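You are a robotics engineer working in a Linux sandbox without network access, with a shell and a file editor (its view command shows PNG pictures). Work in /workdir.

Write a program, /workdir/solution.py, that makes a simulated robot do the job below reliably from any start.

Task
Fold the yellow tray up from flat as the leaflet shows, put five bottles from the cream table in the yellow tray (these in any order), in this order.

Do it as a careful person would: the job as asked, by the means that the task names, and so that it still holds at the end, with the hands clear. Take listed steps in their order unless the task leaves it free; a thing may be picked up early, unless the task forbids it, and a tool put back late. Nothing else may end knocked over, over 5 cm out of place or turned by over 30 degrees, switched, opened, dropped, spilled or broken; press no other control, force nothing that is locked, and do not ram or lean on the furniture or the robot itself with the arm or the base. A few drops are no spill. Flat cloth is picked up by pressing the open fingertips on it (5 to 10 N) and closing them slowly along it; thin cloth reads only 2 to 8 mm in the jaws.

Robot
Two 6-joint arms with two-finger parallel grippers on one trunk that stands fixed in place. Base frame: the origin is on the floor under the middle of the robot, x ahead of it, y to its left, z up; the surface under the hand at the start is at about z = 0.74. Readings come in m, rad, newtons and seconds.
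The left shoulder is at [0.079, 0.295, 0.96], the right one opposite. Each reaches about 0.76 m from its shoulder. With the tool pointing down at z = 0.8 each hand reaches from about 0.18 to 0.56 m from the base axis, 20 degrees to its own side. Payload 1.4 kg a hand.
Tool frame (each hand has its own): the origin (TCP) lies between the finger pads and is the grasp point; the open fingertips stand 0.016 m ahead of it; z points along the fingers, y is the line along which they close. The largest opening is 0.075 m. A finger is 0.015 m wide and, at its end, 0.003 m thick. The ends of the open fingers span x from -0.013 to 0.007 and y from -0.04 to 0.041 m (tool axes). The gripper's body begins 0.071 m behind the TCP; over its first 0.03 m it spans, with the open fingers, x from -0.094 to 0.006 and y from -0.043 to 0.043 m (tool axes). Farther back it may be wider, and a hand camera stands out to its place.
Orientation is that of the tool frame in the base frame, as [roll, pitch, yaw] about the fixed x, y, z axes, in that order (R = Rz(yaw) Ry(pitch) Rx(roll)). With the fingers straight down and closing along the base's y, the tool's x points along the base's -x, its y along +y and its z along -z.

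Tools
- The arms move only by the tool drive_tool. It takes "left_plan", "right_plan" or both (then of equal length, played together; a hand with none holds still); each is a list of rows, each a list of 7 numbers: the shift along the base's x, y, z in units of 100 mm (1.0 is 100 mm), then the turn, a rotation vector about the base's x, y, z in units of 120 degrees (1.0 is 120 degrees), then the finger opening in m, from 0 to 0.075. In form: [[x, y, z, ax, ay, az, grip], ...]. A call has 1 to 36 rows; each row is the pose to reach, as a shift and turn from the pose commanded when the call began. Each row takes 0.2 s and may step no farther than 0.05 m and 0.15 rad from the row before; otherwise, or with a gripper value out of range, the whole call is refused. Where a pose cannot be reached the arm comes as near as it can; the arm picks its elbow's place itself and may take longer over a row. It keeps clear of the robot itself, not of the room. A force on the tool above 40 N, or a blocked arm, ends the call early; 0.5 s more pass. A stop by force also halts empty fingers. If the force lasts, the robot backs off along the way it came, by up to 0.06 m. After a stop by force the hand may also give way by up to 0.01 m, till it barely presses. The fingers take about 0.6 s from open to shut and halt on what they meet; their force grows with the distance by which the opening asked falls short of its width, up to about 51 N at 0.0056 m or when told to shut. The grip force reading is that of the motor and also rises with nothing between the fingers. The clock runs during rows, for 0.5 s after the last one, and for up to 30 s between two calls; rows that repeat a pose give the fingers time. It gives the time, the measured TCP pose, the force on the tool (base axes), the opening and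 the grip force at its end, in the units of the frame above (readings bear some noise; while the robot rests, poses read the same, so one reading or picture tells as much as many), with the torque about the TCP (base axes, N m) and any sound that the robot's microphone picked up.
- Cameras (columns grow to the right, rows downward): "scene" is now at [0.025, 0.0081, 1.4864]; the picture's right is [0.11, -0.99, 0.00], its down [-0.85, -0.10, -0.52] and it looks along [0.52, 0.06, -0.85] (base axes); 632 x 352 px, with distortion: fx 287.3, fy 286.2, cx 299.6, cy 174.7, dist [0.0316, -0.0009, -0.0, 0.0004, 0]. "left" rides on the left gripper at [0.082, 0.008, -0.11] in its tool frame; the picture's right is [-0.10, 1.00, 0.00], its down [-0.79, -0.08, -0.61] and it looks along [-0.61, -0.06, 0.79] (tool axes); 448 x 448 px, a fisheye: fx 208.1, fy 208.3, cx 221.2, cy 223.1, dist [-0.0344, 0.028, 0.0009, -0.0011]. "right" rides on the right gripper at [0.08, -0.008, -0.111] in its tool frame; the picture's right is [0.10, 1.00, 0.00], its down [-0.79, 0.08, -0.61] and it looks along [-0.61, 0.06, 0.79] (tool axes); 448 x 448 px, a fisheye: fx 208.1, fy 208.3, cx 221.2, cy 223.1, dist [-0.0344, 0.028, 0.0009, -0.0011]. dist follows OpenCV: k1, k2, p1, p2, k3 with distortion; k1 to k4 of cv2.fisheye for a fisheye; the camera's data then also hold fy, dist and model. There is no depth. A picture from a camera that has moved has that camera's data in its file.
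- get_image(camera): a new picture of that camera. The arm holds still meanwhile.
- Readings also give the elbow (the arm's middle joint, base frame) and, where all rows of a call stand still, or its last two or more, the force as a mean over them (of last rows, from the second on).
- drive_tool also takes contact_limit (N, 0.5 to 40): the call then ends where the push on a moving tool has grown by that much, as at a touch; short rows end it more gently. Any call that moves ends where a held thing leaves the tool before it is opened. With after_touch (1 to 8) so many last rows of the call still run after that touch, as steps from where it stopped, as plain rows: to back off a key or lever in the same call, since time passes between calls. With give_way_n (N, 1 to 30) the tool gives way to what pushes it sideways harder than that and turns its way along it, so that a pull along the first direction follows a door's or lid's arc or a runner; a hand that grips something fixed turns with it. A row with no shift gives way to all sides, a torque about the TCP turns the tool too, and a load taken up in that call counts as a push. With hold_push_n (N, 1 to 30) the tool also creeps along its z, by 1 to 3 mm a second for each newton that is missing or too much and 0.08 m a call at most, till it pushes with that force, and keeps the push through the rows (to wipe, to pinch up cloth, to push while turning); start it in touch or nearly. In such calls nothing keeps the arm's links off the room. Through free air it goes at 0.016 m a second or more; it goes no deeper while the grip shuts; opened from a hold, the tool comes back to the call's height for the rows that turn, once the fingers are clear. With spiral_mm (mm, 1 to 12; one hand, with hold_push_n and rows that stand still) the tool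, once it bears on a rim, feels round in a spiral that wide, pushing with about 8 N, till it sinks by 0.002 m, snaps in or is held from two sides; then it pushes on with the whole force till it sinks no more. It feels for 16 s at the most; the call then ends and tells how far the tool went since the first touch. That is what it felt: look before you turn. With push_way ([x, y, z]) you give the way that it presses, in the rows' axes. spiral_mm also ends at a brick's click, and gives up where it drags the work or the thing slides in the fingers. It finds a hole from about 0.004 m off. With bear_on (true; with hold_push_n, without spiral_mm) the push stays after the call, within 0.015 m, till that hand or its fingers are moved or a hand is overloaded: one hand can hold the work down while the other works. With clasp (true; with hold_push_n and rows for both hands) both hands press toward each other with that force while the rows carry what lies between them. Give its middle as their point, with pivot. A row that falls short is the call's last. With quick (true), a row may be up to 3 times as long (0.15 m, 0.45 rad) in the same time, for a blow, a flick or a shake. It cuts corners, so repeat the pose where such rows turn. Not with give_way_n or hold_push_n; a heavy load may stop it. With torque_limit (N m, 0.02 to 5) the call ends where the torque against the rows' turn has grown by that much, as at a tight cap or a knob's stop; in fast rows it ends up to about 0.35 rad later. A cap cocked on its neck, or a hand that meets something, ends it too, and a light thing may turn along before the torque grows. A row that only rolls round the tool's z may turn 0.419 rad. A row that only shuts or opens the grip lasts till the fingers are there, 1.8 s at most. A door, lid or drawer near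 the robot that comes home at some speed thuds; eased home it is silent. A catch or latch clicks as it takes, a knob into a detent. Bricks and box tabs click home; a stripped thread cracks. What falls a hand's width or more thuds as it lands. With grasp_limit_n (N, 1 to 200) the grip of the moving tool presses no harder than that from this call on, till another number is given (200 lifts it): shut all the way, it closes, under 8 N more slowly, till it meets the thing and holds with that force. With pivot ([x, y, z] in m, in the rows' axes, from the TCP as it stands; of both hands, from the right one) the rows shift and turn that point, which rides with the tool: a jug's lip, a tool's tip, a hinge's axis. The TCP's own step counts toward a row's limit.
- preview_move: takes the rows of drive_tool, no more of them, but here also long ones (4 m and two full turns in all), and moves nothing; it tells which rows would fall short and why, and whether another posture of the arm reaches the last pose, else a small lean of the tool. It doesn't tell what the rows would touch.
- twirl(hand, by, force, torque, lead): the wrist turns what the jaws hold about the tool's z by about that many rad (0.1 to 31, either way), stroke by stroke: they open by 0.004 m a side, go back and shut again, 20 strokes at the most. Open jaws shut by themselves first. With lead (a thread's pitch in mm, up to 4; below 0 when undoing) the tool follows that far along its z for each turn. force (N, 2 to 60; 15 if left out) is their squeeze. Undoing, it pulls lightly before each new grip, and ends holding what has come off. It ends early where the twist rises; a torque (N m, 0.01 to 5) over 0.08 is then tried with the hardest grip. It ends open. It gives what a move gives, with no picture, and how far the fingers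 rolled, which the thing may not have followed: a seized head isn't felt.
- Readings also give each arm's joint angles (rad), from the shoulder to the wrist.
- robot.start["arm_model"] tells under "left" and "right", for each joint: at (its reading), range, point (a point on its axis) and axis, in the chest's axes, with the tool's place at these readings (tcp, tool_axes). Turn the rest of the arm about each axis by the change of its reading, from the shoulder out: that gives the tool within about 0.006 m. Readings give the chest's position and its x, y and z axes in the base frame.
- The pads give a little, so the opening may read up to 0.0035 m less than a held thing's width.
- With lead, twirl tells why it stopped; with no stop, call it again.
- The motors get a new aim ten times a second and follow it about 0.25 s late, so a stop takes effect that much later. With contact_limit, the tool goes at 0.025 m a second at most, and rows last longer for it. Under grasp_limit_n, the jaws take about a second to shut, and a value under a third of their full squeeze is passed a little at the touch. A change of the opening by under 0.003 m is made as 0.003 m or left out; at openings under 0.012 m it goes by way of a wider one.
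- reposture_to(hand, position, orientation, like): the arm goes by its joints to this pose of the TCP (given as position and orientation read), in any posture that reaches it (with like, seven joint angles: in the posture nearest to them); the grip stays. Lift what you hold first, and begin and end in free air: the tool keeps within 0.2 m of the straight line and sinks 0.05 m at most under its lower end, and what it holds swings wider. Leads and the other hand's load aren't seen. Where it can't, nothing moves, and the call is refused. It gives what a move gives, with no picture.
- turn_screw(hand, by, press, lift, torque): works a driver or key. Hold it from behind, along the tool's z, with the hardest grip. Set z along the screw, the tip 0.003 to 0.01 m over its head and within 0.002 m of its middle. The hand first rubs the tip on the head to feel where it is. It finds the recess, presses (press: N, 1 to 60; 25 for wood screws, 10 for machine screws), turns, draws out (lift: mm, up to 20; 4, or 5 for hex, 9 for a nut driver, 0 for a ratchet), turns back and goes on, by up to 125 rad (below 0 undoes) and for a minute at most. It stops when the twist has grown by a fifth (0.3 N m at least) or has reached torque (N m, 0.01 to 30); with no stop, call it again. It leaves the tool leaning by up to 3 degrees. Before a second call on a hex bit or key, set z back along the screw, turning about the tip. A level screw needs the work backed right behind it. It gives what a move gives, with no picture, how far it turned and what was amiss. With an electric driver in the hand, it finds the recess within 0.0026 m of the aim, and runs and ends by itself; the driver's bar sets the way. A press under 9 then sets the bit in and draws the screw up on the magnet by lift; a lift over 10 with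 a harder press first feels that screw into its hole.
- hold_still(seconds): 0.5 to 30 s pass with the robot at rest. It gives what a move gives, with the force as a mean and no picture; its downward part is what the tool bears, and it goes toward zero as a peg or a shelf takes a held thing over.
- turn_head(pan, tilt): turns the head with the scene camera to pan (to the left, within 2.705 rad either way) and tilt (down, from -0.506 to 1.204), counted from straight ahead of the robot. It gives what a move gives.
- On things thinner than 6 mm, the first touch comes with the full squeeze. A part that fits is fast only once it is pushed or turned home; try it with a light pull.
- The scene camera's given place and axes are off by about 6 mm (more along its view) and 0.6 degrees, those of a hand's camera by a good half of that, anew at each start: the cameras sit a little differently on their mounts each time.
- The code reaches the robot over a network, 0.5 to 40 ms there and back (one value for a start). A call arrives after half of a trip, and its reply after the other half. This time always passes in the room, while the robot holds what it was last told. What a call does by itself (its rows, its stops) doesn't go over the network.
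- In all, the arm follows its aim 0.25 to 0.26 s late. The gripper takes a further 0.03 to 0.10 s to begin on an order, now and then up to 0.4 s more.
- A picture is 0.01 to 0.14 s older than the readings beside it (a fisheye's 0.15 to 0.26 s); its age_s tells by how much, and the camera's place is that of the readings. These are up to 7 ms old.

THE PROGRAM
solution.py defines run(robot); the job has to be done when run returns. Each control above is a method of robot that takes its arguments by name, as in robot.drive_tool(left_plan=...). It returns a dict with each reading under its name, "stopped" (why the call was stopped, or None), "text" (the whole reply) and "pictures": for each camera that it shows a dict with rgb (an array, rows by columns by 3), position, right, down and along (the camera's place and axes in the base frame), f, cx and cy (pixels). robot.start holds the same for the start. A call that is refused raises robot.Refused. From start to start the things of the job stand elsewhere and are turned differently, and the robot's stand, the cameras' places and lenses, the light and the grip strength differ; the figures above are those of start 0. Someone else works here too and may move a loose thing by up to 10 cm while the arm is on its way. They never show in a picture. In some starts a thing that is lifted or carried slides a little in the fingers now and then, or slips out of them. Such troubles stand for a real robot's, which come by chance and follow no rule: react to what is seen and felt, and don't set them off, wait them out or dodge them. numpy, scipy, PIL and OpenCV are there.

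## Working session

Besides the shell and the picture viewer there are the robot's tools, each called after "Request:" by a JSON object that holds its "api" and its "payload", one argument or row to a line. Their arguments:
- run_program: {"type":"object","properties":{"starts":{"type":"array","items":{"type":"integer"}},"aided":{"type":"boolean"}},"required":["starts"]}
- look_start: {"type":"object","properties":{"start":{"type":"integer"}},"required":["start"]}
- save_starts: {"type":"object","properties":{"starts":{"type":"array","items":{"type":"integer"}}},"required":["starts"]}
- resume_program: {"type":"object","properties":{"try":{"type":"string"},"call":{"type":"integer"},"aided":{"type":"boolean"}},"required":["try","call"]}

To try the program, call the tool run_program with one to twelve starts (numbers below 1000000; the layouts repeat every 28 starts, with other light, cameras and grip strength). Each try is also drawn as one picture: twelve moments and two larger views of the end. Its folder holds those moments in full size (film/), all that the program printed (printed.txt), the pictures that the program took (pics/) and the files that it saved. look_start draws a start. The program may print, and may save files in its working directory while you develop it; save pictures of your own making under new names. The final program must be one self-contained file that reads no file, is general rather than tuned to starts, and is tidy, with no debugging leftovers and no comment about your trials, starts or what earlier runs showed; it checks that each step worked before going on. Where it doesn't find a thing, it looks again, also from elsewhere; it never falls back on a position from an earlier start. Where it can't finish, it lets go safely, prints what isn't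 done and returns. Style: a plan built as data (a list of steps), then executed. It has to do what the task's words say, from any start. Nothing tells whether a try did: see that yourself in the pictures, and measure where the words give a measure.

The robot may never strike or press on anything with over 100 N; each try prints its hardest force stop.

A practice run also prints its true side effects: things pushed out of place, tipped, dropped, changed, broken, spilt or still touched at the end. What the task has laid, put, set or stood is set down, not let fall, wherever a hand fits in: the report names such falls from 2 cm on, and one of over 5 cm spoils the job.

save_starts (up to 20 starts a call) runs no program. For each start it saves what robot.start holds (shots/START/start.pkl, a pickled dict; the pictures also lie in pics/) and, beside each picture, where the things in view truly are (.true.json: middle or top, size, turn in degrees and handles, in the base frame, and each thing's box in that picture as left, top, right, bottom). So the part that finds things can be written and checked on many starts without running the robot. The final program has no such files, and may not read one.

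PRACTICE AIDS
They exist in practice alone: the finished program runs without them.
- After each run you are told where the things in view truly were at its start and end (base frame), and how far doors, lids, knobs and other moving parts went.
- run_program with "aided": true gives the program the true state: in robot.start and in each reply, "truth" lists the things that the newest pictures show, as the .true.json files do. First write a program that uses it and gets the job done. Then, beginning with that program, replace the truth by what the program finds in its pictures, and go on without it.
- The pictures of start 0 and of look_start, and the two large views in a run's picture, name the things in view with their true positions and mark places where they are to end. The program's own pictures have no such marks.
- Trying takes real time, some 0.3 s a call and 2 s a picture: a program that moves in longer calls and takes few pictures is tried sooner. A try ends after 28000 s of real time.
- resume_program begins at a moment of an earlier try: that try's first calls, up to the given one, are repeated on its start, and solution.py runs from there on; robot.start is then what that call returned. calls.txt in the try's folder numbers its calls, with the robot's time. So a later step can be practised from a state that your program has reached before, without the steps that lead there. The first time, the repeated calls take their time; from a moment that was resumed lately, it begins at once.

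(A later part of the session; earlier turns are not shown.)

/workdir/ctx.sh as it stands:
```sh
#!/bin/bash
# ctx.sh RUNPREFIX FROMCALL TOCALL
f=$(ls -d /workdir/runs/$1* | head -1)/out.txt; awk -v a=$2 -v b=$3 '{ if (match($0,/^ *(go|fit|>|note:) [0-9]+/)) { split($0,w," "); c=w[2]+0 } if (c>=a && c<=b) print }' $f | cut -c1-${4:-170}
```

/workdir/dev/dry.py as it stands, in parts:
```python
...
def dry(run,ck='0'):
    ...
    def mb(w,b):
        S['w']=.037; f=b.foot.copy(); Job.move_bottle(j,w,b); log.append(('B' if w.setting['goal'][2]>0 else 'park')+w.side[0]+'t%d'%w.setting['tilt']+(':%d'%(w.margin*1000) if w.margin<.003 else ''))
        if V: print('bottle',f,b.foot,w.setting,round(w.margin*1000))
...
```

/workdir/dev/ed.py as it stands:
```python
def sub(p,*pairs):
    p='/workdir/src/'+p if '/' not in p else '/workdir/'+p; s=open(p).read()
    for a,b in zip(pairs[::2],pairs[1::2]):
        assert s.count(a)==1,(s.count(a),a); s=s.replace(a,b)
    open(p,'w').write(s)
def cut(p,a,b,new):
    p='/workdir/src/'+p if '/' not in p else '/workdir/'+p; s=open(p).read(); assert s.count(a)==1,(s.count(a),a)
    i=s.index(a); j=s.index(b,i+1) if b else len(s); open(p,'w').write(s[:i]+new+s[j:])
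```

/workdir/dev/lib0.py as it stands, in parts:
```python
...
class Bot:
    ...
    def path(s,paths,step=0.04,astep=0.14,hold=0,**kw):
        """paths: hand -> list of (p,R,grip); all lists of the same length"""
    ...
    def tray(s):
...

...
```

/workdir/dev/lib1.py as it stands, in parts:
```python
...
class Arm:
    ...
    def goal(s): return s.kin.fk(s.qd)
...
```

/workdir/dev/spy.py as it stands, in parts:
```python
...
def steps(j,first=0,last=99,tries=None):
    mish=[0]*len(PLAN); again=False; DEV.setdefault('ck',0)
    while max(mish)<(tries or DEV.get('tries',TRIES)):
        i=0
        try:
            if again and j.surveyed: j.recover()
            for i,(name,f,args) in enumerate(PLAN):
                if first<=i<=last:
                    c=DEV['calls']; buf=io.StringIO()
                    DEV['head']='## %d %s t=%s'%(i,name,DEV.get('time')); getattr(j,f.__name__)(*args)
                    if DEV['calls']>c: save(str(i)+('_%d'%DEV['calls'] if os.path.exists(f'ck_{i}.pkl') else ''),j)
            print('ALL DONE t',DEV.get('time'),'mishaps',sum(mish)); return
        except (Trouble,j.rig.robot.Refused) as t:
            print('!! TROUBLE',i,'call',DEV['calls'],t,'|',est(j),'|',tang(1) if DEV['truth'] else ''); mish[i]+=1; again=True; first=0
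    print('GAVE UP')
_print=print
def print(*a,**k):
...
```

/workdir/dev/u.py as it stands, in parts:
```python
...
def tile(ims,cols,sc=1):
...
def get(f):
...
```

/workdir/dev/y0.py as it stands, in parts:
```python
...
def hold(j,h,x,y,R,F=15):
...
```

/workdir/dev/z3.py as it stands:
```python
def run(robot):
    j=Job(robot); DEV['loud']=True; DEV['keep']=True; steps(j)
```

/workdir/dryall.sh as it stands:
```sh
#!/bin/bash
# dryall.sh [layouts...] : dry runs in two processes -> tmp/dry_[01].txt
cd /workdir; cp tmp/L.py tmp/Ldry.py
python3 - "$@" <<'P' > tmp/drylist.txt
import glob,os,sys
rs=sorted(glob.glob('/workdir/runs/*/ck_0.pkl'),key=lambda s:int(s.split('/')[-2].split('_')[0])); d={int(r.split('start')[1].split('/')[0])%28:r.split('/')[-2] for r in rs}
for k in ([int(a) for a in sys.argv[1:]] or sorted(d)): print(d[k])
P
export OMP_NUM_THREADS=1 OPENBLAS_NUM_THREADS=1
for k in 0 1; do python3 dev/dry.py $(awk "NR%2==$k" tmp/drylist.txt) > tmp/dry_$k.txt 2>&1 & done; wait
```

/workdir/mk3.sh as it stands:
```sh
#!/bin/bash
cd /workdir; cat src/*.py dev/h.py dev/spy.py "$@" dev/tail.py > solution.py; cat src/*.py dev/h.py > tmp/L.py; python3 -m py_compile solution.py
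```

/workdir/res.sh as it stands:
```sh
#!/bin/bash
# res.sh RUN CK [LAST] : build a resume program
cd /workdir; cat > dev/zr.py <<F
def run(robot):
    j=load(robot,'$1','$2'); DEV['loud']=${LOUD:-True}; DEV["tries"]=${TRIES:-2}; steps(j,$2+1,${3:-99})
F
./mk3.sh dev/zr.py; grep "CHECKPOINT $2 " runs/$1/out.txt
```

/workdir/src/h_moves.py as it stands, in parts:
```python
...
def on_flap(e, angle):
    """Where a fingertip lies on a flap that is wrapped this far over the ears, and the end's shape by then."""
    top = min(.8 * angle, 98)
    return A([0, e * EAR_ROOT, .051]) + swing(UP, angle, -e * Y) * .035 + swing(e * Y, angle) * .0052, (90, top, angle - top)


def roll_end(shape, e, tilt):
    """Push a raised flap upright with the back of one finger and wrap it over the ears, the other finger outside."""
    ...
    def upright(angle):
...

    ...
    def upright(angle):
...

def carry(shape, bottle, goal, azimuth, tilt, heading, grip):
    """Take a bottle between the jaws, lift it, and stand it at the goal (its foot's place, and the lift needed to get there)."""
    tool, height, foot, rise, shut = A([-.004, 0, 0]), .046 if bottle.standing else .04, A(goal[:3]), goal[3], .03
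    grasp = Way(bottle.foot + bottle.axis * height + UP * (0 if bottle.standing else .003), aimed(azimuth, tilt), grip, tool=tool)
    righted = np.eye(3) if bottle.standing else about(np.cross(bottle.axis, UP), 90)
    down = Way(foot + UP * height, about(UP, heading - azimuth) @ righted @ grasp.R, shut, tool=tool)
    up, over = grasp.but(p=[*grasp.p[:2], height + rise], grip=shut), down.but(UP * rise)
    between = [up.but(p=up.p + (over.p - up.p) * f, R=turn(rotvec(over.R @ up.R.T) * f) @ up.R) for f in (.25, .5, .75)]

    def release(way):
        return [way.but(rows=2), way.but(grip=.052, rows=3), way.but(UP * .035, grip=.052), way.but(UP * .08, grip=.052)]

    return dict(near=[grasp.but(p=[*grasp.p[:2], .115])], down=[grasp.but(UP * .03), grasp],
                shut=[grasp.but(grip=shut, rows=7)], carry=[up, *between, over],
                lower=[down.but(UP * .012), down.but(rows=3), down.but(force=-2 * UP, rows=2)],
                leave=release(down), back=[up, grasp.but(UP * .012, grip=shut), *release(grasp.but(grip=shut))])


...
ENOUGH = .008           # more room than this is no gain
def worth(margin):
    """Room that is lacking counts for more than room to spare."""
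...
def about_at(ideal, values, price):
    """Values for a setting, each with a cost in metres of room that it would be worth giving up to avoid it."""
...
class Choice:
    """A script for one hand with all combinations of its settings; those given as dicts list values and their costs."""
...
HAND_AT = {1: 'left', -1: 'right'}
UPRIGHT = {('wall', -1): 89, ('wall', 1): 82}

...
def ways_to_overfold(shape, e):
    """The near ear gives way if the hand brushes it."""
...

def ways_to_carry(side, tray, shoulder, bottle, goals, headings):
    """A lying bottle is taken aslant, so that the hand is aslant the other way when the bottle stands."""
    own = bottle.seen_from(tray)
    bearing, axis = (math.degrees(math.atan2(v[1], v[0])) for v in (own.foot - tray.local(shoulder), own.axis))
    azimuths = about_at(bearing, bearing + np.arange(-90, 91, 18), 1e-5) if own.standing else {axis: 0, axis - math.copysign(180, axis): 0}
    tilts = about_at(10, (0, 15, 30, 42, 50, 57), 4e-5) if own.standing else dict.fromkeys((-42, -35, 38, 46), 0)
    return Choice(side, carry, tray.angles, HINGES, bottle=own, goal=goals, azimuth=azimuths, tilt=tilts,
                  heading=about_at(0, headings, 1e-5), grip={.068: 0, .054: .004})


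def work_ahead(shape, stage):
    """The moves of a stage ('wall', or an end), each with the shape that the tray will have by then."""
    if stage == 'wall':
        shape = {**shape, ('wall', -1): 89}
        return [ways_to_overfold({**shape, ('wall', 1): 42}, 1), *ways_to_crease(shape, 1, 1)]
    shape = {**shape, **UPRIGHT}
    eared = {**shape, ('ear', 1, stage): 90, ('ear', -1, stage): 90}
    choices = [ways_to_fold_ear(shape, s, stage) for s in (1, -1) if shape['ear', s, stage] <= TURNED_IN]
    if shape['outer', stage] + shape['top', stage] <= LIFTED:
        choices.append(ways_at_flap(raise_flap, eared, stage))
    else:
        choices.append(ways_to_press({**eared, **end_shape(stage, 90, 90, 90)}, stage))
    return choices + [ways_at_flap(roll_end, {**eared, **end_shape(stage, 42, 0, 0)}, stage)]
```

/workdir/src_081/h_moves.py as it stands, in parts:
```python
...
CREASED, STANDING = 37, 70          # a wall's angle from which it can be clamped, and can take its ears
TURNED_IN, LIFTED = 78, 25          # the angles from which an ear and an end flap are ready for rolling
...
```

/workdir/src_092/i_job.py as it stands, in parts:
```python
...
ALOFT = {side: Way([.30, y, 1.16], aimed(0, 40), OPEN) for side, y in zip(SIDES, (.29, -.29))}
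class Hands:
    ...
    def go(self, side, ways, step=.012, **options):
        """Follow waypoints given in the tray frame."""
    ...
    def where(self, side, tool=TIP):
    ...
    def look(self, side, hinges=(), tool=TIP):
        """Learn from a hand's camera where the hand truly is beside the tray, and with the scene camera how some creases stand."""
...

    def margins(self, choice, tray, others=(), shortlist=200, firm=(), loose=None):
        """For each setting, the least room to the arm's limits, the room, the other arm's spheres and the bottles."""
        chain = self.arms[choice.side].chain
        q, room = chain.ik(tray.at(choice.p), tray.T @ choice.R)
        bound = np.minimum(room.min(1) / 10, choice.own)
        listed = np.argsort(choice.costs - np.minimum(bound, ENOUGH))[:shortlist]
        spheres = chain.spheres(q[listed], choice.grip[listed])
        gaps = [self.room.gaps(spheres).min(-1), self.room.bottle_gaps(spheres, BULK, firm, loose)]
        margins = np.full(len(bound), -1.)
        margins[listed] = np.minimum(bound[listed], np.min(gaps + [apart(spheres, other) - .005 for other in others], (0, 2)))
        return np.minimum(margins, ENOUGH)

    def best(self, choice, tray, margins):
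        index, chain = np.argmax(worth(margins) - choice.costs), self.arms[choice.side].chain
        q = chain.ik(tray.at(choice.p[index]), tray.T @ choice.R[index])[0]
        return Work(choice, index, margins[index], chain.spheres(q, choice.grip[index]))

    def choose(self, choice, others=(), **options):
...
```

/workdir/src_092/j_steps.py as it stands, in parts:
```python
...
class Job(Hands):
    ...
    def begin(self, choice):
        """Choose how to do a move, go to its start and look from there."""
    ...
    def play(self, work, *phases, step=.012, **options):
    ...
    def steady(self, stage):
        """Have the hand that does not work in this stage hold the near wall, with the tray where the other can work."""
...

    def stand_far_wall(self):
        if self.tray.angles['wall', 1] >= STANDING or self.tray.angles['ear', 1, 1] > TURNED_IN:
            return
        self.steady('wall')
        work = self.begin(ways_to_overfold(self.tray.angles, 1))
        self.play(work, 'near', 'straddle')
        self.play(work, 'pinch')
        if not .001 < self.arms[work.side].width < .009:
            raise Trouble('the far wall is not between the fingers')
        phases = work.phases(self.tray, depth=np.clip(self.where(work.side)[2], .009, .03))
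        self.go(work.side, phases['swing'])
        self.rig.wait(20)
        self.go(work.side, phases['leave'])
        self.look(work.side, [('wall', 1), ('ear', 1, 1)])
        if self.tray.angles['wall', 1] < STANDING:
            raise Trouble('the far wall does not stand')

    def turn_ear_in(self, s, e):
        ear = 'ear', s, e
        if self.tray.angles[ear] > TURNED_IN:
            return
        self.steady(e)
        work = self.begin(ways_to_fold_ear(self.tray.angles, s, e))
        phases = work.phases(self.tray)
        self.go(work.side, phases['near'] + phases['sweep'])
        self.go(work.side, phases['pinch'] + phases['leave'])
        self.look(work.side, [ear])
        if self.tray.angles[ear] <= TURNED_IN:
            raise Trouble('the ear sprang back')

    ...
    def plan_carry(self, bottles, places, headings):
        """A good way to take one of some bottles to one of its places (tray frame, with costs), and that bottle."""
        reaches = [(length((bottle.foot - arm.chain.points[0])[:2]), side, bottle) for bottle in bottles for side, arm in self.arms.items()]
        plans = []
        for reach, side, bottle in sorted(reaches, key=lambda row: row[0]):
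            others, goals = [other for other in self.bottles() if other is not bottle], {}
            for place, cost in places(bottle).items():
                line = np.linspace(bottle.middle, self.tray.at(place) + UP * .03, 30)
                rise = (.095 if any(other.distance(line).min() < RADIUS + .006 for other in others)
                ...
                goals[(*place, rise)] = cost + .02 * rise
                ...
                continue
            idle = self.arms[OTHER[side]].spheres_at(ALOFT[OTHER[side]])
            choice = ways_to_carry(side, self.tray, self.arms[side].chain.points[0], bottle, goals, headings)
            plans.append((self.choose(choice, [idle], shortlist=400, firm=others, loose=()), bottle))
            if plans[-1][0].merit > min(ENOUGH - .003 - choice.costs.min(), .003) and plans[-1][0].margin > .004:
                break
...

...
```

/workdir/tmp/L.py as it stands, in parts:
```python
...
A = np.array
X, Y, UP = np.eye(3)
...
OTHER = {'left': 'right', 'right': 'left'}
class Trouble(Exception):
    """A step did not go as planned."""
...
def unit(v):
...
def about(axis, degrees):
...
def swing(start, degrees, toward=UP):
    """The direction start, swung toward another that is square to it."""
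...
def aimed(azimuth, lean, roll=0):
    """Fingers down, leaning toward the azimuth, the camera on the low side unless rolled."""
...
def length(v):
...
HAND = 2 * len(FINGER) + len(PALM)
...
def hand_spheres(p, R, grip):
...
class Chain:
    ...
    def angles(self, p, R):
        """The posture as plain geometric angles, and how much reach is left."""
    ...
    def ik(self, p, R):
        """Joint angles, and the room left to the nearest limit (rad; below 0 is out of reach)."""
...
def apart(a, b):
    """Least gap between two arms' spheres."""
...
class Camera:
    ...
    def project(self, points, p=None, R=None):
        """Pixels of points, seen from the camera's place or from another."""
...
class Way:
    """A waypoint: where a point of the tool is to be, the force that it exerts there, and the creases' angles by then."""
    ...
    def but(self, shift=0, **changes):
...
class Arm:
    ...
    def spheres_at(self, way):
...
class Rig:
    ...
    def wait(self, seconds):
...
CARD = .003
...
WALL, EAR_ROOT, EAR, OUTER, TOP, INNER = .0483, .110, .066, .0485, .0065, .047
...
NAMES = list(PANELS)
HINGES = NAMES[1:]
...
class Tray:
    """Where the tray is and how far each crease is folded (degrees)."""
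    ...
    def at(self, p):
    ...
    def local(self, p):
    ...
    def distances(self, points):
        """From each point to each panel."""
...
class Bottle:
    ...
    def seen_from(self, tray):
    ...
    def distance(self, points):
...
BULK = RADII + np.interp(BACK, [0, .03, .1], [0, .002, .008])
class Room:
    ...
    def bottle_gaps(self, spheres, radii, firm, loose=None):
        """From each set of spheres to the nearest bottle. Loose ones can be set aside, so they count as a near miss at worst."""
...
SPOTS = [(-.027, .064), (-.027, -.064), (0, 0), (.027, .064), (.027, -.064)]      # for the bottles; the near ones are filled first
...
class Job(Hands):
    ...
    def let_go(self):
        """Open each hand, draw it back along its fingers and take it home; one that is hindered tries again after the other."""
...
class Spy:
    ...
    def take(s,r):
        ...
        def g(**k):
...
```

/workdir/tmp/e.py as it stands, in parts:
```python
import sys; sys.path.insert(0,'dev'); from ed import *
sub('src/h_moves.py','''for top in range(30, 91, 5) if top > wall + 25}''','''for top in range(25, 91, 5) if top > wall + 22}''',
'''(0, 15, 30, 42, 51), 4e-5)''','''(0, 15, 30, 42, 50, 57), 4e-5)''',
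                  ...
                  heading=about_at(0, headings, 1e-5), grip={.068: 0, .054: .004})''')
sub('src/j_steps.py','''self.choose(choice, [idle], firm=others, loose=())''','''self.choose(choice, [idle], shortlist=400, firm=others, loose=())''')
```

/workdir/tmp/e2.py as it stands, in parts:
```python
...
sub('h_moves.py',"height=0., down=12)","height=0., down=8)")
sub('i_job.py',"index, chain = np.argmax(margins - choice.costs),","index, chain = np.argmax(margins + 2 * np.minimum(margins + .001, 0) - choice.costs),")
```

```bash
cd /workdir && python3 - <<'P'
import sys; sys.path.insert(0,'dev')
from ed import *
cut('j_steps.py',"    def stand_far_wall(self):","    def turn_ear_in(self, s, e):",'''    def stand_far_wall(self):
        """Bend the far wall beyond the upright. It lags between the pads, so the hand goes some degrees farther."""
        wall, ear = ('wall', 1), ('ear', 1, 1)
        for beyond in (4, 9):
            if self.tray.angles[wall] >= UPRIGHT[wall] or self.tray.angles[ear] > TURNED_IN:
                return
            self.steady('wall')
            work = self.begin(ways_to_overfold(self.tray.angles, 1))
            self.play(work, 'near', 'straddle')
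            self.play(work, 'pinch')
            if not .001 < self.arms[work.side].width < .009:
                raise Trouble('the far wall is not between the fingers')
            phases = work.phases(self.tray, depth=np.clip(self.where(work.side)[2], .009, .03), top=work.setting['top'] + beyond)
            self.go(work.side, phases['swing'])
            self.rig.wait(20)
            self.go(work.side, phases['leave'])
            self.look(work.side, [wall, ear])
        if self.tray.angles[wall] < STANDING:
            raise Trouble('the far wall does not stand')

''')
sub('h_moves.py',"UPRIGHT = {('wall', -1): 89, ('wall', 1): 82}","UPRIGHT = {('wall', -1): 89, ('wall', 1): 81}",
'''    """Where a fingertip lies on a flap that is wrapped this far over the ears, and the end's shape by then."""
    top = min(.8 * angle, 98)
    return A([0, e * EAR_ROOT, .051]) + swing(UP, angle, -e * Y) * .035 + swing(e * Y, angle) * .0052, (90, top, angle - top)
''','''    """Where a fingertip lies on a flap that is wrapped this far over the ears, and the end's shape by then.

    At first it presses near the ridge, so that the ridge's outer crease bends before its inner one."""
    top, lever = min(.8 * angle, 98), np.interp(angle, [0, 30, 100, 135], [.035, .024, .024, .035])
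    return A([0, e * EAR_ROOT, .051]) + swing(UP, angle, -e * Y) * lever + swing(e * Y, angle) * .0052, (90, top, angle - top)
''')
cut('h_moves.py',"def carry(shape, bottle, goal, azimuth, tilt, heading, grip):","    up, over = grasp.but(",'''def take(shape, bottle, hold):
    """Set the open jaws round a bottle; hold gives their azimuth, tilt and opening."""
    spot = bottle.foot + (UP * .046 if bottle.standing else bottle.axis * .04 + UP * .003)
    grasp = Way(spot, aimed(*hold[:2]), hold[2], tool=A([-.004, 0, 0]))
    return dict(near=[grasp.but(p=[*spot[:2], .115])], down=[grasp.but(UP * .03), grasp])


def carry(shape, bottle, hold, goal, heading):
    """Take a bottle, lift it, and stand it at the goal (its foot's place, and the lift needed to get there)."""
    phases, foot, rise, shut = take(shape, bottle, hold), A(goal[:3]), goal[3], .03
    grasp = phases['down'][-1]
    height = (grasp.p - bottle.foot) @ bottle.axis
    righted = np.eye(3) if bottle.standing else about(np.cross(bottle.axis, UP), 90)
    down = grasp.but(p=foot + UP * height, R=about(UP, heading - hold[0]) @ righted @ grasp.R, grip=shut)
''')
sub('h_moves.py',"""    return dict(near=[grasp.but(p=[*grasp.p[:2], .115])], down=[grasp.but(UP * .03), grasp],
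                shut=[grasp.but(grip=shut, rows=7)], carry=[up, *between, over],
""","""    return dict(phases, shut=[grasp.but(grip=shut, rows=7)], carry=[up, *between, over],
""")
cut('h_moves.py',"def ways_to_carry(side, tray, shoulder, bottle, goals, headings):","def work_ahead(shape, stage):",'''def ways_to_take(side, shape, bottle, shoulder):
    """A choice for each tilt of the hand. A lying bottle is taken aslant, so that the hand is aslant the other way when it stands."""
    bearing, axis = (math.degrees(math.atan2(v[1], v[0])) for v in (bottle.foot - shoulder, bottle.axis))
    if bottle.standing:
        tilts = {tilt: about_at(bearing, bearing + np.arange(-90, 91, 12), 1e-5) for tilt in (0, 15, 30, 42, 50, 57)}
    else:
        tilts = {tilt: {axis if tilt < 0 else axis - math.copysign(180, axis): 0} for tilt in (-42, -35, 38, 46)}
    return [Choice(side, take, shape, HINGES, bottle=bottle, hold={
        (azimuth, tilt, grip): cost + price + 4e-5 * abs(tilt - 10) * bottle.standing
        for azimuth, cost in azimuths.items() for grip, price in ((.068, 0), (.054, .004))}) for tilt, azimuths in tilts.items()]


''')
cut('i_job.py',"    def margins(self, choice, tray,","    def best(self, choice, tray, margins):",'''    def margins(self, choice, tray, others=(), shortlist=200, firm=(), loose=None):
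        """The least room to the arm's limits, the room, the other arm's spheres and the bottles, for the settings that could be best."""
        chain = self.arms[choice.side].chain
        q, room = chain.ik(tray.at(choice.p), tray.T @ choice.R)
        bound, margins = np.minimum(np.minimum(room.min(1) / 10, choice.own), ENOUGH), np.full(len(room), -1.)
        hopes = worth(bound) - choice.costs
        order = np.argsort(-hopes)[:shortlist]
        for listed in np.array_split(order, math.ceil(len(order) / 20)):
            if (worth(margins) - choice.costs).max() >= hopes[listed[0]]:
                break
            spheres = chain.spheres(q[listed], choice.grip[listed])
            gaps = [self.room.gaps(spheres).min(-1), self.room.bottle_gaps(spheres, BULK, firm, loose)]
            margins[listed] = np.minimum(bound[listed], np.min(gaps + [apart(spheres, other) - .005 for other in others], (0, 2)))
        return margins

''')
sub('j_steps.py',"""            idle = self.arms[OTHER[side]].spheres_at(ALOFT[OTHER[side]])
            choice = ways_to_carry(side, self.tray, self.arms[side].chain.points[0], bottle, goals, headings)
            plans.append((self.choose(choice, [idle], shortlist=400, firm=others, loose=()), bottle))
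            if plans""","""            own, shoulder = bottle.seen_from(self.tray), self.tray.local(self.arms[side].chain.points[0])
            about_it = dict(others=[self.arms[OTHER[side]].spheres_at(ALOFT[OTHER[side]])], firm=others, loose=())
            takes = [self.choose(choice, **about_it) for choice in ways_to_take(side, self.tray.angles, own, shoulder)]
            holds = {work.setting['hold']: work.cost for work in takes if work.margin > -.004}
            if not holds:
                continue
            choice = Choice(side, carry, self.tray.angles, HINGES, bottle=own, hold=holds, goal=goals, heading=about_at(0, headings, 1e-5))
            plans.append((self.choose(choice, **about_it), bottle))
            if plans""")
P
sed -i "s/'t%d'%w.setting\['tilt'\]/'t%d'%w.setting['hold'][1]/" dev/dry.py
./mk3.sh dev/z3.py; export OMP_NUM_THREADS=1 OPENBLAS_NUM_THREADS=1; cat > dev/prof.py <<'P'
import cProfile,pstats,sys,resource
run=sys.argv[1]; sys.argv=['x','-l']
exec(open('/workdir/dev/dry.py').read().split("if __name__")[0])
cProfile.run('dry(run)','/workdir/tmp/prof'); pstats.Stats('/workdir/tmp/prof').sort_stats('cumtime').print_stats(28); print('maxrss MB',resource.getrusage(0).ru_maxrss/1e3)
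P
python3 dev/prof.py 092_start20 | cut -c1-420 | grep -v "^$"
```

```text
Traceback (most recent call last):
  File "/workdir/dev/prof.py", line 4, in <module>
    cProfile.run('dry(run)','/workdir/tmp/prof'); pstats.Stats('/workdir/tmp/prof').sort_stats('cumtime').print_stats(28); print('maxrss MB',resource.getrusage(0).ru_maxrss/1e3)
    ~~~~~~~~~~~~^^^^^^^^^^^^^^^^^^^^^^^^^^^^^^^^
  File "<string>", line 1, in <module>
  File "<string>", line 7, in dry
  File "<string>", line 2138, in load
  File "<string>", line 2106, in loadobj
FileNotFoundError: [Errno 2] No such file or directory: '/workdir/runs/<function run at 0x7feb1e15de40>/ck_0.pkl'
```

```bash
cd /workdir && sed -i "s/^run=sys/RUN=sys/; s/dry(run)/dry(RUN)/" dev/prof.py; export OMP_NUM_THREADS=1 OPENBLAS_NUM_THREADS=1; python3 dev/prof.py 092_start20 | cut -c1-420 | grep -v "^$"
```

```text
092_start20 OK 50s (0.53 0.16 4) pi fl st70 st90 | parklt15 parkrt15 parklt15 cl (0.47 0.19 18) fl st55 st80 ov140 (0.47 0.12 18) fo fo | cl (0.45 0.08 -18) fo fo ra | cl (0.45 0.08 -18) ra ro | pr cl (0.45 0.08 -18) ro | pr Blt15 Blt0 Brt15 parkrt42 Blt30 parklt57:0 Blt15:2 |
Fri Dec 25 21:42:03 2026    /workdir/tmp/prof
         8283403 function calls (8282125 primitive calls) in 50.575 seconds
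   Ordered by: cumulative time
   List reduced from 390 to 28 due to restriction <28>
   ncalls  tottime  percall  cumtime  percall filename:lineno(function)
        1    0.000    0.000   50.575   50.575 {built-in method builtins.exec}
        1    0.000    0.000   50.575   50.575 <string>:1(<module>)
        1    0.001    0.001   50.575   50.575 <string>:6(dry)
        1    0.000    0.000   22.569   22.569 <string>:1741(crease_near_wall)
        8    0.094    0.012   22.350    2.794 <string>:1517(placing)
     2372    0.341    0.000   18.997    0.008 <string>:1489(margins)
        5    0.000    0.000   16.285    3.257 <string>:1927(cleared)
       10    0.001    0.000   15.887    1.589 <string>:1680(steady)
      201    0.728    0.004   15.567    0.077 <string>:1198(__init__)
        1    0.001    0.001   15.244   15.244 <string>:1915(forecast)
        4    0.000    0.000   12.191    3.048 <string>:1701(fetch)
       12    0.033    0.003    9.028    0.752 <string>:1244(ways_to_stroke)
        1    0.000    0.000    8.816    8.816 <string>:1766(crease_far_wall)
        4    0.002    0.000    7.952    1.988 <string>:1703(plan)
    11754    0.513    0.000    7.927    0.001 <string>:149(ik)
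       17    0.024    0.001    7.535    0.443 <string>:1967(plan_carry)
       51    0.121    0.002    7.202    0.141 <string>:1337(travel)
        5    0.001    0.000    7.125    1.425 <string>:2022(load)
   126707    0.731    0.000    6.923    0.000 <string>:36(about)
    11754    1.629    0.000    6.903    0.001 <string>:131(angles)
     1572    0.280    0.000    6.886    0.004 <string>:1000(stroke)
    12569    4.623    0.000    6.827    0.001 <string>:118(fk)
        4    0.000    0.000    6.803    1.701 <string>:1251(ways_to_crease)
       12    0.000    0.000    6.683    0.557 <string>:1254(<genexpr>)
     6834    0.118    0.000    6.482    0.001 <string>:1345(raised)
     5338    0.363    0.000    6.294    0.001 <string>:157(spheres)
     4252    0.089    0.000    6.185    0.001 <string>:873(bottle_gaps)
   130368    0.288    0.000    6.142    0.000 <string>:32(turn)
maxrss MB 209.632
```

```bash
cd /workdir; (setsid nohup ./dryall.sh > /dev/null 2>&1 &) ; sleep 3; ./res.sh 092_start23 9 11
```

```text
CHECKPOINT 9 call 276
```

Request:
{"api": "resume_program", "payload": {
  "try": "092_start23",
  "call": 276,
  "aided": true
}}

```text
start 23: the program ran to its end; ended at 1163 s after 211 calls; force stops 2, the hardest at 40 N; side effects: stall tray is still touched; stall tray back is still touched; picture: runs/093_start23/film.png
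truly, at the start (base frame, m): yellow tray middle [0.553, 0.248, 0.741], turned 63.0 degrees; bottle middle [0.458, 0.464, 0.778], turned -107.0 degrees; yellow tray inside top [0.549, 0.25, 0.743], turned 63.0 degrees; bottle middle [0.639, 0.47, 0.778], turned 113.0 degrees; bottle middle [0.531, 0.491, 0.778], turned 14.0 degrees; bottle middle [0.485, -0.09, 0.778], turned -147.0 degrees; bottle middle [0.682, 0.025, 0.778], turned -123.0 degrees; yellow tray back wall middle [0.469, 0.29, 0.741], turned to 0.0 degrees (shut 90.0, open 0.0); yellow tray left back ear middle [0.407, 0.164, 0.741], turned to 0.0 degrees (shut 90.0, open 0.0); yellow tray left inner wall middle [0.466, 0.077, 0.741], turned to 0.0 degrees (shut 90.0, open 0.0); yellow tray left wall top middle [0.478, 0.101, 0.741], turned to 0.0 degrees (shut 90.0, open 0.0); yellow tray left outer wall middle [0.491, 0.125, 0.741], turned to 0.0 degrees (shut 90.0, open 0.0); yellow tray right back ear middle [0.534, 0.415, 0.741], turned to 0.0 degrees (shut 90.0, open 0.0); yellow tray left front ear middle [0.571, 0.081, 0.741], turned to 0.0 degrees (shut 90.0, open 0.0); deer card middle [0.403, -0.302, 0.824], turned -90.0 degrees; yellow tray right outer wall middle [0.614, 0.371, 0.741], turned to 0.0 degrees (shut 90.0, open 0.0)
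truly, at the end (base frame, m): yellow tray middle [0.457, 0.135, 0.741], turned 73.0 degrees; bottle middle [0.451, 0.488, 0.778], turned 170.0 degrees; yellow tray inside top [0.453, 0.136, 0.743], turned 73.0 degrees; bottle middle [0.552, -0.107, 0.778], turned 37.0 degrees; bottle middle [0.608, 0.136, 0.778], turned -49.0 degrees; bottle middle [0.682, 0.025, 0.778], turned -123.0 degrees; yellow tray right inner wall middle [0.494, 0.25, 0.795], turned to 72.9 degrees (shut 90.0, open 0.0); yellow tray back wall middle [0.391, 0.156, 0.766], turned to 88.7 degrees (shut 90.0, open 0.0); yellow tray right wall top middle [0.5, 0.271, 0.783], turned to 33.0 degrees (shut 90.0, open 0.0); yellow tray right back ear middle [0.453, 0.253, 0.765], turned to 86.6 degrees (shut 90.0, open 0.0); yellow tray left back ear middle [0.386, 0.04, 0.765], turned to 87.4 degrees (shut 90.0, open 0.0); yellow tray right outer wall middle [0.496, 0.257, 0.761], turned to 52.3 degrees (shut 90.0, open 0.0); yellow tray right front ear middle [0.531, 0.227, 0.769], turned to 88.5 degrees (shut 90.0, open 0.0); yellow tray left outer wall middle [0.417, 0.008, 0.756], turned to 35.5 degrees (shut 90.0, open 0.0); yellow tray left wall top middle [0.41, -0.013, 0.771], turned to 0.8 degrees (shut 90.0, open 0.0); yellow tray left front ear middle [0.464, 0.015, 0.769], turned to 85.6 degrees (shut 90.0, open 0.0)
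truly, parts that move: yellow tray back wall turns from 90 (shut) to 0 (open) degrees: 0 at the start, 0 to 92.1 on the way, 88.7 at the end; yellow tray left back ear turns from 90 (shut) to 0 (open) degrees: 0 at the start, 0 to 129.1 on the way, 87.4 at the end; yellow tray left inner wall turns from 90 (shut) to 0 (open) degrees: 0 at the start, 0 to 6.7 on the way, 1 at the end; yellow tray left wall top turns from 90 (shut) to 0 (open) degrees: 0 at the start, 0 to 7.7 on the way, 0.8 at the end; yellow tray left outer wall turns from 90 (shut) to 0 (open) degrees: 0 at the start, -0.1 to 38.9 on the way, 35.5 at the end; yellow tray right back ear turns from 90 (shut) to 0 (open) degrees: 0 at the start, 0 to 136.1 on the way, 86.6 at the end; yellow tray left front ear turns from 90 (shut) to 0 (open) degrees: 0 at the start, -0.1 to 131.3 on the way, 85.6 at the end; yellow tray right outer wall turns from 90 (shut) to 0 (open) degrees: 0 at the start, 0 to 90.9 on the way, 52.3 at the end
```

```bash
cd /workdir; ./ctx.sh 093_start23 276 306 150; cat tmp/dry_0.txt tmp/dry_1.txt | cut -c1-300
```

```text
 > 276 left roll_end {'tilt': 10} m8
  fit 278 OK [[62, 48]] moved [ 0.  -0.9] -0.0  | 
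   go 279 lag [0.1 0.8 1.1] f [-0.  -0.   0.4] w 0.01 
   go 280 lag [-1.6  0.8 -3.2] f [-0.1  0.1  0.8] w 0.01 o+=42
   go 281 lag [-0.6  0.3 -1.2] f [-0.1 -0.1  0.4] w 0.019 o+=54
   go 282 lag [-0.8  2.5 -2.2] f [-0.  -0.5  0.6] w 0.0308 o+=64
   go 283 lag [-0.6  1.3 -2.1] f [-0.1 -0.7  1. ] w 0.0432 e-+=89 o+=76 t+=3
   go 284 lag [ 0.1  2.1 -0.4] f [ 0.  -1.1  0.7] w 0.055 o+=89 i+=3
   go 285 lag [0.5 2.6 0.7] f [ 0.2 -1.7 -0.8] w 0.0224 e++=91 o+=90 t+=7 i+=5
   go 286 lag [0.7 3.3 3.7] f [ 0.4 -2.4 -1.9] w 0.028 t+=12 i+=9
   go 287 lag [0.9 0.7 4.5] f [ 0.6 -2.7 -3.3] w 0.0308 e++=92 e-+=92 t+=20 i+=12
   go 288 lag [ 0.9 -1.4  2. ] f [ 0.5 -2.4 -3.3] w 0.0352 e++=94 t+=34
   go 289 lag [ 0.6 -1.4  1.8] f [ 0.6 -2.3 -3.9] w 0.0378 t+=42
   go 290 lag [ 0.9 -2.1  1.1] f [ 0.3 -1.9 -3.6] w 0.0408 e++=98 t+=49 i+=14
   go 291 lag [0.7 0.  3.6] f [ 0.4 -1.8 -4.5] w 0.0436 e-+=94 i+=16
   go 292 lag [0.8 0.4 4.2] f [ 0.6 -1.9 -5.7] w 0.0462 i+=27
   go 293 lag [ 0.2 -0.7  0.6] f [ 0.4 -1.8 -4.8] w 0.0462 t+=51 i+=41
   go 294 lag [0.2 0.8 4.3] f [ 0.8 -2.  -6. ] w 0.049 e-+=98 i+=45
   go 295 lag [-0.4 -5.  -7. ] f [-0.2 -1.  -1.1] w 0.052 e++=94 e-+=92 t+=53 i+=69
   go 296 lag [-1.2 -5.2 -0.2] f [-0.3 -0.1  0.2] w 0.0492 e-+=90
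   go 297 lag [-1.  -3.2  5.3] f [ 0.2  0.4 -1.9] w 0.0388 e++=92 i+=73
   go 298 lag [0.3 3.4 7.6] f [ 1.  -0.3 -5. ] w 0.0256 i+=92
   go 299 lag [0.3 2.  6.3] f [ 0.5 -0.3 -2.1] w 0.0342 
   go 300 lag [0.7 1.  4.9] f [ 0.5  0.1 -2.7] w 0.0084 e++=90 t+=58 i+=121
   go 301 lag [-5.1  0.6 -9.9] f [-0.3 -0.1  3.8] w 0.0134 t+=56 i+=119
   go 302 lag [ -4.6  -0.1 -10.2] f [-0.3 -0.1  3.7] w 0.0084 i+=122
   go 303 lag [ -4.7  -1.1 -10.2] f [-0.3  0.2  3.6] w 0.0128 i+=120
   go 304 lag [-0.9 -0.1 -0.4] f [0.  0.3 0.1] w 0.03 e++=88 e-+=87 o+=52 t+=32 i+=71
  fit 306 OK [[96, 88], [39, 33]] moved [-0.3 -0.4] 0.0 o+=47 | 52
 > 306 left roll_again {'tilt': 10} m8
084_start23 BAD1 269s (0.56 0.24 -26) parklt15 parklt15 parklt42 pi fl st35:3 st60:3 st60:0 st60:0 st60:0 st60:0 st60:0 st60:0 !!crease the near wall: the wall does not stay up!! | parklt15 pi st75 | parklt15 parklt50 parkrt15 parkrt15 cl:-3 (0.46 0.13 30) | cl (0.44 0.13 18) fl st60 st90 ov140 (0.4
091_start27 OK 256s (0.52 0.02 -15) parklt42 parkrt50:2 parklt42 cl:-1 st90:0 Blt30:0 Blt42:0 parkrt50 Brt30:-2
084_start20 OK 194s (0.53 0.16 4) parklt15 parkrt15 parklt15 parkrt42 parklt57:0 Blt15:2
091_start54 OK 155s (0.52 0.18 9) parklt15 parkrt15 parklt15 parklt42 parkrt50
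```

View /workdir/runs/093_start23/film.png

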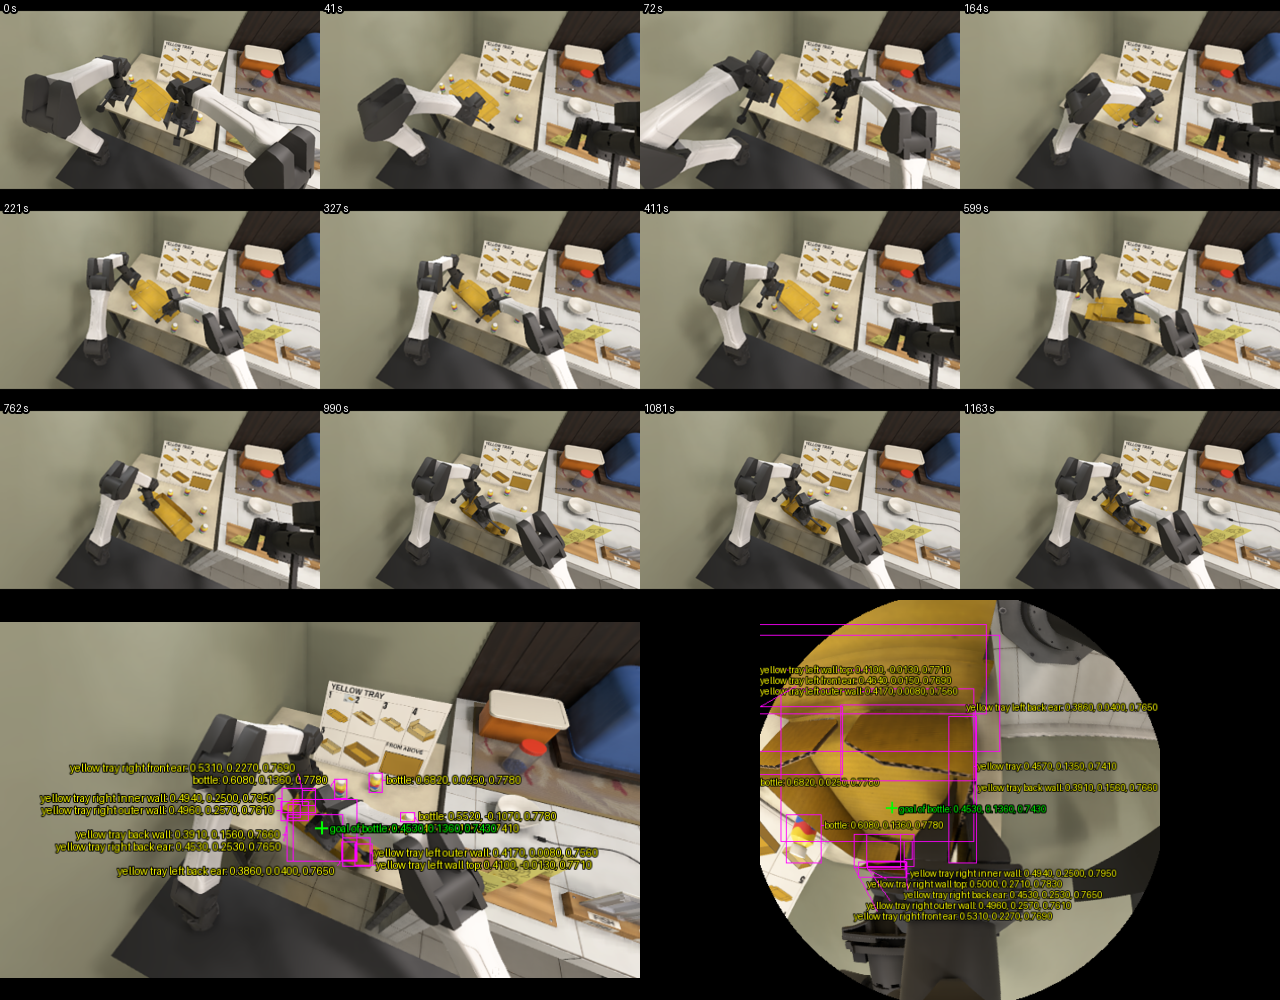

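```bash
cd /workdir && python3 - <<'P'
import sys; sys.path.insert(0,'dev')
from ed import *
sub('h_moves.py','''    """Where a fingertip lies on a flap that is wrapped this far over the ears, and the end's shape by then.

    At first it presses near the ridge, so that the ridge's outer crease bends before its inner one."""
    top, lever = min(.8 * angle, 98), np.interp(angle, [0, 30, 100, 135], [.035, .024, .024, .035])
    return A([0, e * EAR_ROOT, .051]) + swing(UP, angle, -e * Y) * lever + swing(e * Y, angle) * .0052, (90, top, angle - top)
''','''    """Where a fingertip lies on a flap that is wrapped this far over the ears, and the end's shape by then."""
    top = min(.8 * angle, 98)
    return A([0, e * EAR_ROOT, .051]) + swing(UP, angle, -e * Y) * .035 + swing(e * Y, angle) * .0052, (90, top, angle - top)
''')
sub('dev/h.py',"    print('GAVE UP')","    print('GAVE UP'); j.let_go()")
P
./mk3.sh dev/z3.py; time ./dryall.sh; cat tmp/dry_0.txt tmp/dry_1.txt | cut -c1-330
```

```text
091_start29 OK 29s (0.40 0.15 -16) parklt15 parkrt15
092_start31 OK 27s (0.42 0.18 -25) parklt15 parklt15 parkrt15 parkrt30 Brt30:-3
091_start33 OK 22s (0.38 0.14 2) parkrt30 parkrt50 parkrt0 Blt30:-3
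091_start35 OK 24s (0.37 0.15 -12) Brt30:-1
092_start37 OK 31s (0.53 0.06 22) parklt15 parklt42 parklt42 parkrt42 Brt30:-3
092_start39 OK 26s (0.45 0.02 -17) parkrt15 Brt30:-1
084_start13 OK 26s (0.48 0.14 3) parklt30 Brt30:-1 Blt30:-1
084_start15 OK 31s (0.52 0.00 2) Blt30:-1
084_start17 OK 26s (0.44 0.19 27) parklt15 parklt15 Blt30:-2
091_start47 OK 45s (0.43 0.05 8) Blt15:0
084_start21 OK 41s (0.52 0.03 20) Blt15:-3
092_start23 OK 41s (0.56 0.24 -27) parklt15 parklt15 parklt42 st60:3 parklt15 parklt50 parkrt30 cl:1 Blt42:0 Brt42:0 parkrt57:-3 Blt30:-2
081_start25 OK 35s (0.53 0.23 23) parkrt15 parkrt50 Blt42:0 Blt42:0 parkrt42 Blt30:-2
092_start27 OK 33s (0.52 0.02 -15) parklt42 parkrt57:2 cl:0 st80:-2 Blt42:0 parkrt50 Brt15:-1
092_start28 OK 25s (0.45 0.11 27) parklt15 Blt30:-1
092_start30 OK 24s (0.45 0.08 10) parklt30 parklt30 parklt42 Blt30:-2
091_start32 OK 33s (0.42 0.14 -7) parklt15 parkrt15 parkrt50 Brt30:-1
092_start34 OK 50s (0.49 0.14 -26) parklt15 Blt30:-1
092_start36 OK 38s (0.45 0.02 -3) parklt15 parklt42 cl:-1 ov143:-1 parklt42 Blt15:2
092_start38 OK 20s (0.44 0.21 19) Blt30:-1
084_start12 OK 22s (0.44 0.17 11) Blt15:2
081_start14 OK 27s (0.53 0.08 11) parklt15 parklt42 Brt42:0 Blt42:0 parklt42 Blt15:2
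084_start16 OK 46s (0.47 0.26 -4) parklt15 parklt15 parklt30 ov143:1 parkrt15 parklt15 parklt50 Blt30:-1 Blt30:-1
084_start18 OK 30s (0.45 0.14 13) Blt30:-1
092_start20 OK 29s (0.53 0.16 4) parklt15 parkrt15 parklt15 parkrt42 parklt57:0 Blt15:2
084_start22 OK 28s (0.50 0.06 6) parklt30 parkrt15 Blt30:-1
091_start24 OK 41s (0.45 0.12 -12) parklt42 Blt15:2
092_start54 OK 33s (0.52 0.18 8) parklt15 parkrt15 parklt15 parklt30 parklt15 parkrt30 Blt42:0 parkrt50 Blt30:-2Traceback (most recent call last):
  File "<stdin>", line 12, in <module>
  File "/workdir/dev/ed.py", line 4, in sub
    assert s.count(a)==1,(s.count(a),a); s=s.replace(a,b)
           ^^^^^^^^^^^^^
AssertionError: (0, "    print('GAVE UP')")

real	7m34.779s
user	14m47.169s
sys	0m4.203s
```

```bash
cd /workdir && python3 - <<'P'
import sys; sys.path.insert(0,'dev')
from ed import *
sub('dev/spy.py',"    print('GAVE UP')","    print('GAVE UP'); j.let_go()")
P
cat > dev/q5.py <<'P'
exec(open('/workdir/dev/u.py').read())
shape={**dict.fromkeys(HINGES,90.)}; tray=Tray(np.zeros(3),0,shape)
def ev(spot,others,headings=(-20,0,20)):
  for tilt in (0,15,30,42):
    row=[]
    for heading in headings:
        ph=carry(shape,Bottle([0,.3,0]),(0,tilt,.068),(*spot,CARD,.095),heading); ways=ph['lower']+ph['leave']
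        h=hand_spheres(A([w.tcp for w in ways]),A([w.R for w in ways]),A([w.grip for w in ways]))
        d=tray.distances(h)-BULK[:HAND,None]; k=np.unravel_index(d.argmin(),d.shape)
        b=A([Bottle([*o,CARD]).distance(h)-BULK[:HAND] for o in others] or [np.ones(h.shape[:2])]); kb=np.unravel_index(b.argmin(),b.shape)
        row.append('h%d own %.0f (w%d s%d %s) bot %.0f (b%d w%d s%d)'%(heading,d.min()*1000,k[0],k[1],NAMES[k[2]][0],b.min()*1000,*kb))
    print(tilt,' | '.join(row))
ev((0,0),[s for s in SPOTS if s!=(0,0)]); print()
ev((.027,.064),[s for s in SPOTS if s!=(.027,.064)]); print()
ev((.027,.064),[s for s in SPOTS if s[0]<0]); print()
P
python3 dev/q5.py; python3 dev/dry.py -v 092_start38 | grep "^bottle" | cut -c1-250 | sed 's/np.float64//g; s/<__main[^>]*>//'
```

```text
0 h-20 own 25 (w4 s14 wall) bot -11 (b3 w4 s33) | h0 own 30 (w1 s0 f) bot -0 (b2 w4 s13) | h20 own 25 (w4 s33 wall) bot -11 (b2 w4 s14)
15 h-20 own 28 (w1 s0 f) bot -0 (b3 w4 s33) | h0 own 28 (w1 s0 f) bot 2 (b0 w4 s12) | h20 own 28 (w1 s0 f) bot -0 (b2 w4 s14)
30 h-20 own 27 (w1 s0 f) bot -3 (b0 w4 s15) | h0 own 27 (w1 s0 f) bot -3 (b0 w4 s15) | h20 own 27 (w1 s0 f) bot -3 (b1 w4 s34)
42 h-20 own 25 (w4 s34 wall) bot -10 (b0 w4 s15) | h0 own 27 (w1 s0 f) bot -9 (b0 w4 s15) | h20 own 25 (w4 s15 wall) bot -10 (b1 w4 s34)

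0 h-20 own 7 (w4 s6 inner) bot 4 (b2 w4 s31) | h0 own 8 (w4 s6 inner) bot 7 (b2 w4 s31) | h20 own 5 (w4 s11 top) bot 16 (b2 w4 s31)
15 h-20 own 6 (w4 s9 top) bot 3 (b2 w4 s34) | h0 own 7 (w4 s9 inner) bot 2 (b2 w4 s31) | h20 own 6 (w4 s8 inner) bot 7 (b2 w4 s34)
30 h-20 own 4 (w4 s9 inner) bot -2 (b0 w1 s34) | h0 own 5 (w4 s9 inner) bot -3 (b2 w4 s34) | h20 own 7 (w4 s8 inner) bot -3 (b2 w4 s34)
42 h-20 own 1 (w4 s9 inner) bot -10 (b0 w1 s34) | h0 own 4 (w4 s9 inner) bot -9 (b2 w4 s34) | h20 own 9 (w4 s5 inner) bot -10 (b2 w4 s34)

0 h-20 own 7 (w4 s6 inner) bot 16 (b0 w1 s31) | h0 own 8 (w4 s6 inner) bot 24 (b0 w1 s12) | h20 own 5 (w4 s11 top) bot 16 (b0 w1 s12)
15 h-20 own 6 (w4 s9 top) bot 8 (b0 w1 s31) | h0 own 7 (w4 s9 inner) bot 17 (b0 w1 s12) | h20 own 6 (w4 s8 inner) bot 8 (b0 w1 s12)
30 h-20 own 4 (w4 s9 inner) bot -2 (b0 w1 s34) | h0 own 5 (w4 s9 inner) bot 7 (b0 w1 s15) | h20 own 7 (w4 s8 inner) bot -2 (b0 w1 s15)
42 h-20 own 1 (w4 s9 inner) bot -10 (b0 w1 s34) | h0 own 4 (w4 s9 inner) bot -1 (b0 w1 s15) | h20 own 9 (w4 s5 inner) bot -10 (b0 w1 s15)

bottle [0.3789 0.5042 0.74  ] [0.4013 0.2056 0.743 ] {'bottle': , 'hold': ((32.62153407382697), 15, 0.068), 'goal': (-0.027, 0.064, 0.003, 0.068), 'heading': 0} 7
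bottle [ 0.423 -0.133  0.74 ] [0.3618 0.0839 0.743 ] {'bottle': , 'hold': ((36.686244833367475), 15, 0.068), 'goal': (-0.027, -0.064, 0.003, 0.068), 'heading': 0} 7
bottle [0.4618 0.5166 0.74  ] [0.4072 0.1364 0.743 ] {'bottle': , 'hold': ((4.318459870040833), 0, 0.068), 'goal': (0, 0, 0.003, 0.095), 'heading': 0} 7
bottle [ 0.5224 -0.1394  0.74  ] [0.4131 0.0672 0.743 ] {'bottle': , 'hold': ((31.144587371568747), 15, 0.068), 'goal': (0.027, -0.064, 0.003, 0.068), 'heading': 20} 3
bottle [0.6373 0.404  0.74  ] [0.4527 0.1889 0.743 ] {'bottle': , 'hold': ((22.20530607529619), 30, 0.068), 'goal': (0.027, 0.064, 0.003, 0.068), 'heading': -20} -2
```

```bash
cd /workdir && python3 - <<'P'
exec(open('/workdir/dev/u.py').read())
ims=[]
for f in sorted(glob.glob('runs/092_start38/x_*.pkl'))[:14]:
    d=get(f)
    for cam in d['cams']:
        if not cam.fisheye: continue
        for b in d['room'].bottles:
            dist=length(b.middle-cam.p); ray=unit(b.middle-cam.p)
            if dist<.3 and ray@cam.R[:,2]>.7 and ray[2]>-.75:
                side=unit(np.cross(UP,ray)); g=np.mgrid[.1:-.02:-.0003,-.04:.04:.0003]
                pts=b.foot+g[0][...,None]*UP+g[1][...,None]*side; px=cam.project(pts).astype(np.float32)
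                im=cv2.remap(cam.rgb,px[...,0],px[...,1],cv2.INTER_CUBIC)[:,:,::-1].copy()
                for h in (0,.058,.068,.076): im[int((.1-h)/.0003),::4]=(0,0,255)
                for w in (-.019,-.013,.013,.019): im[::4,int((w+.04)/.0003)]=(255,0,0)
                ims.append((ray[2],im))
ims=[im for _,im in sorted(ims,key=lambda a:-a[0])[:5]]; print(len(ims)); tile(ims,5)
P
```

```text
5
```

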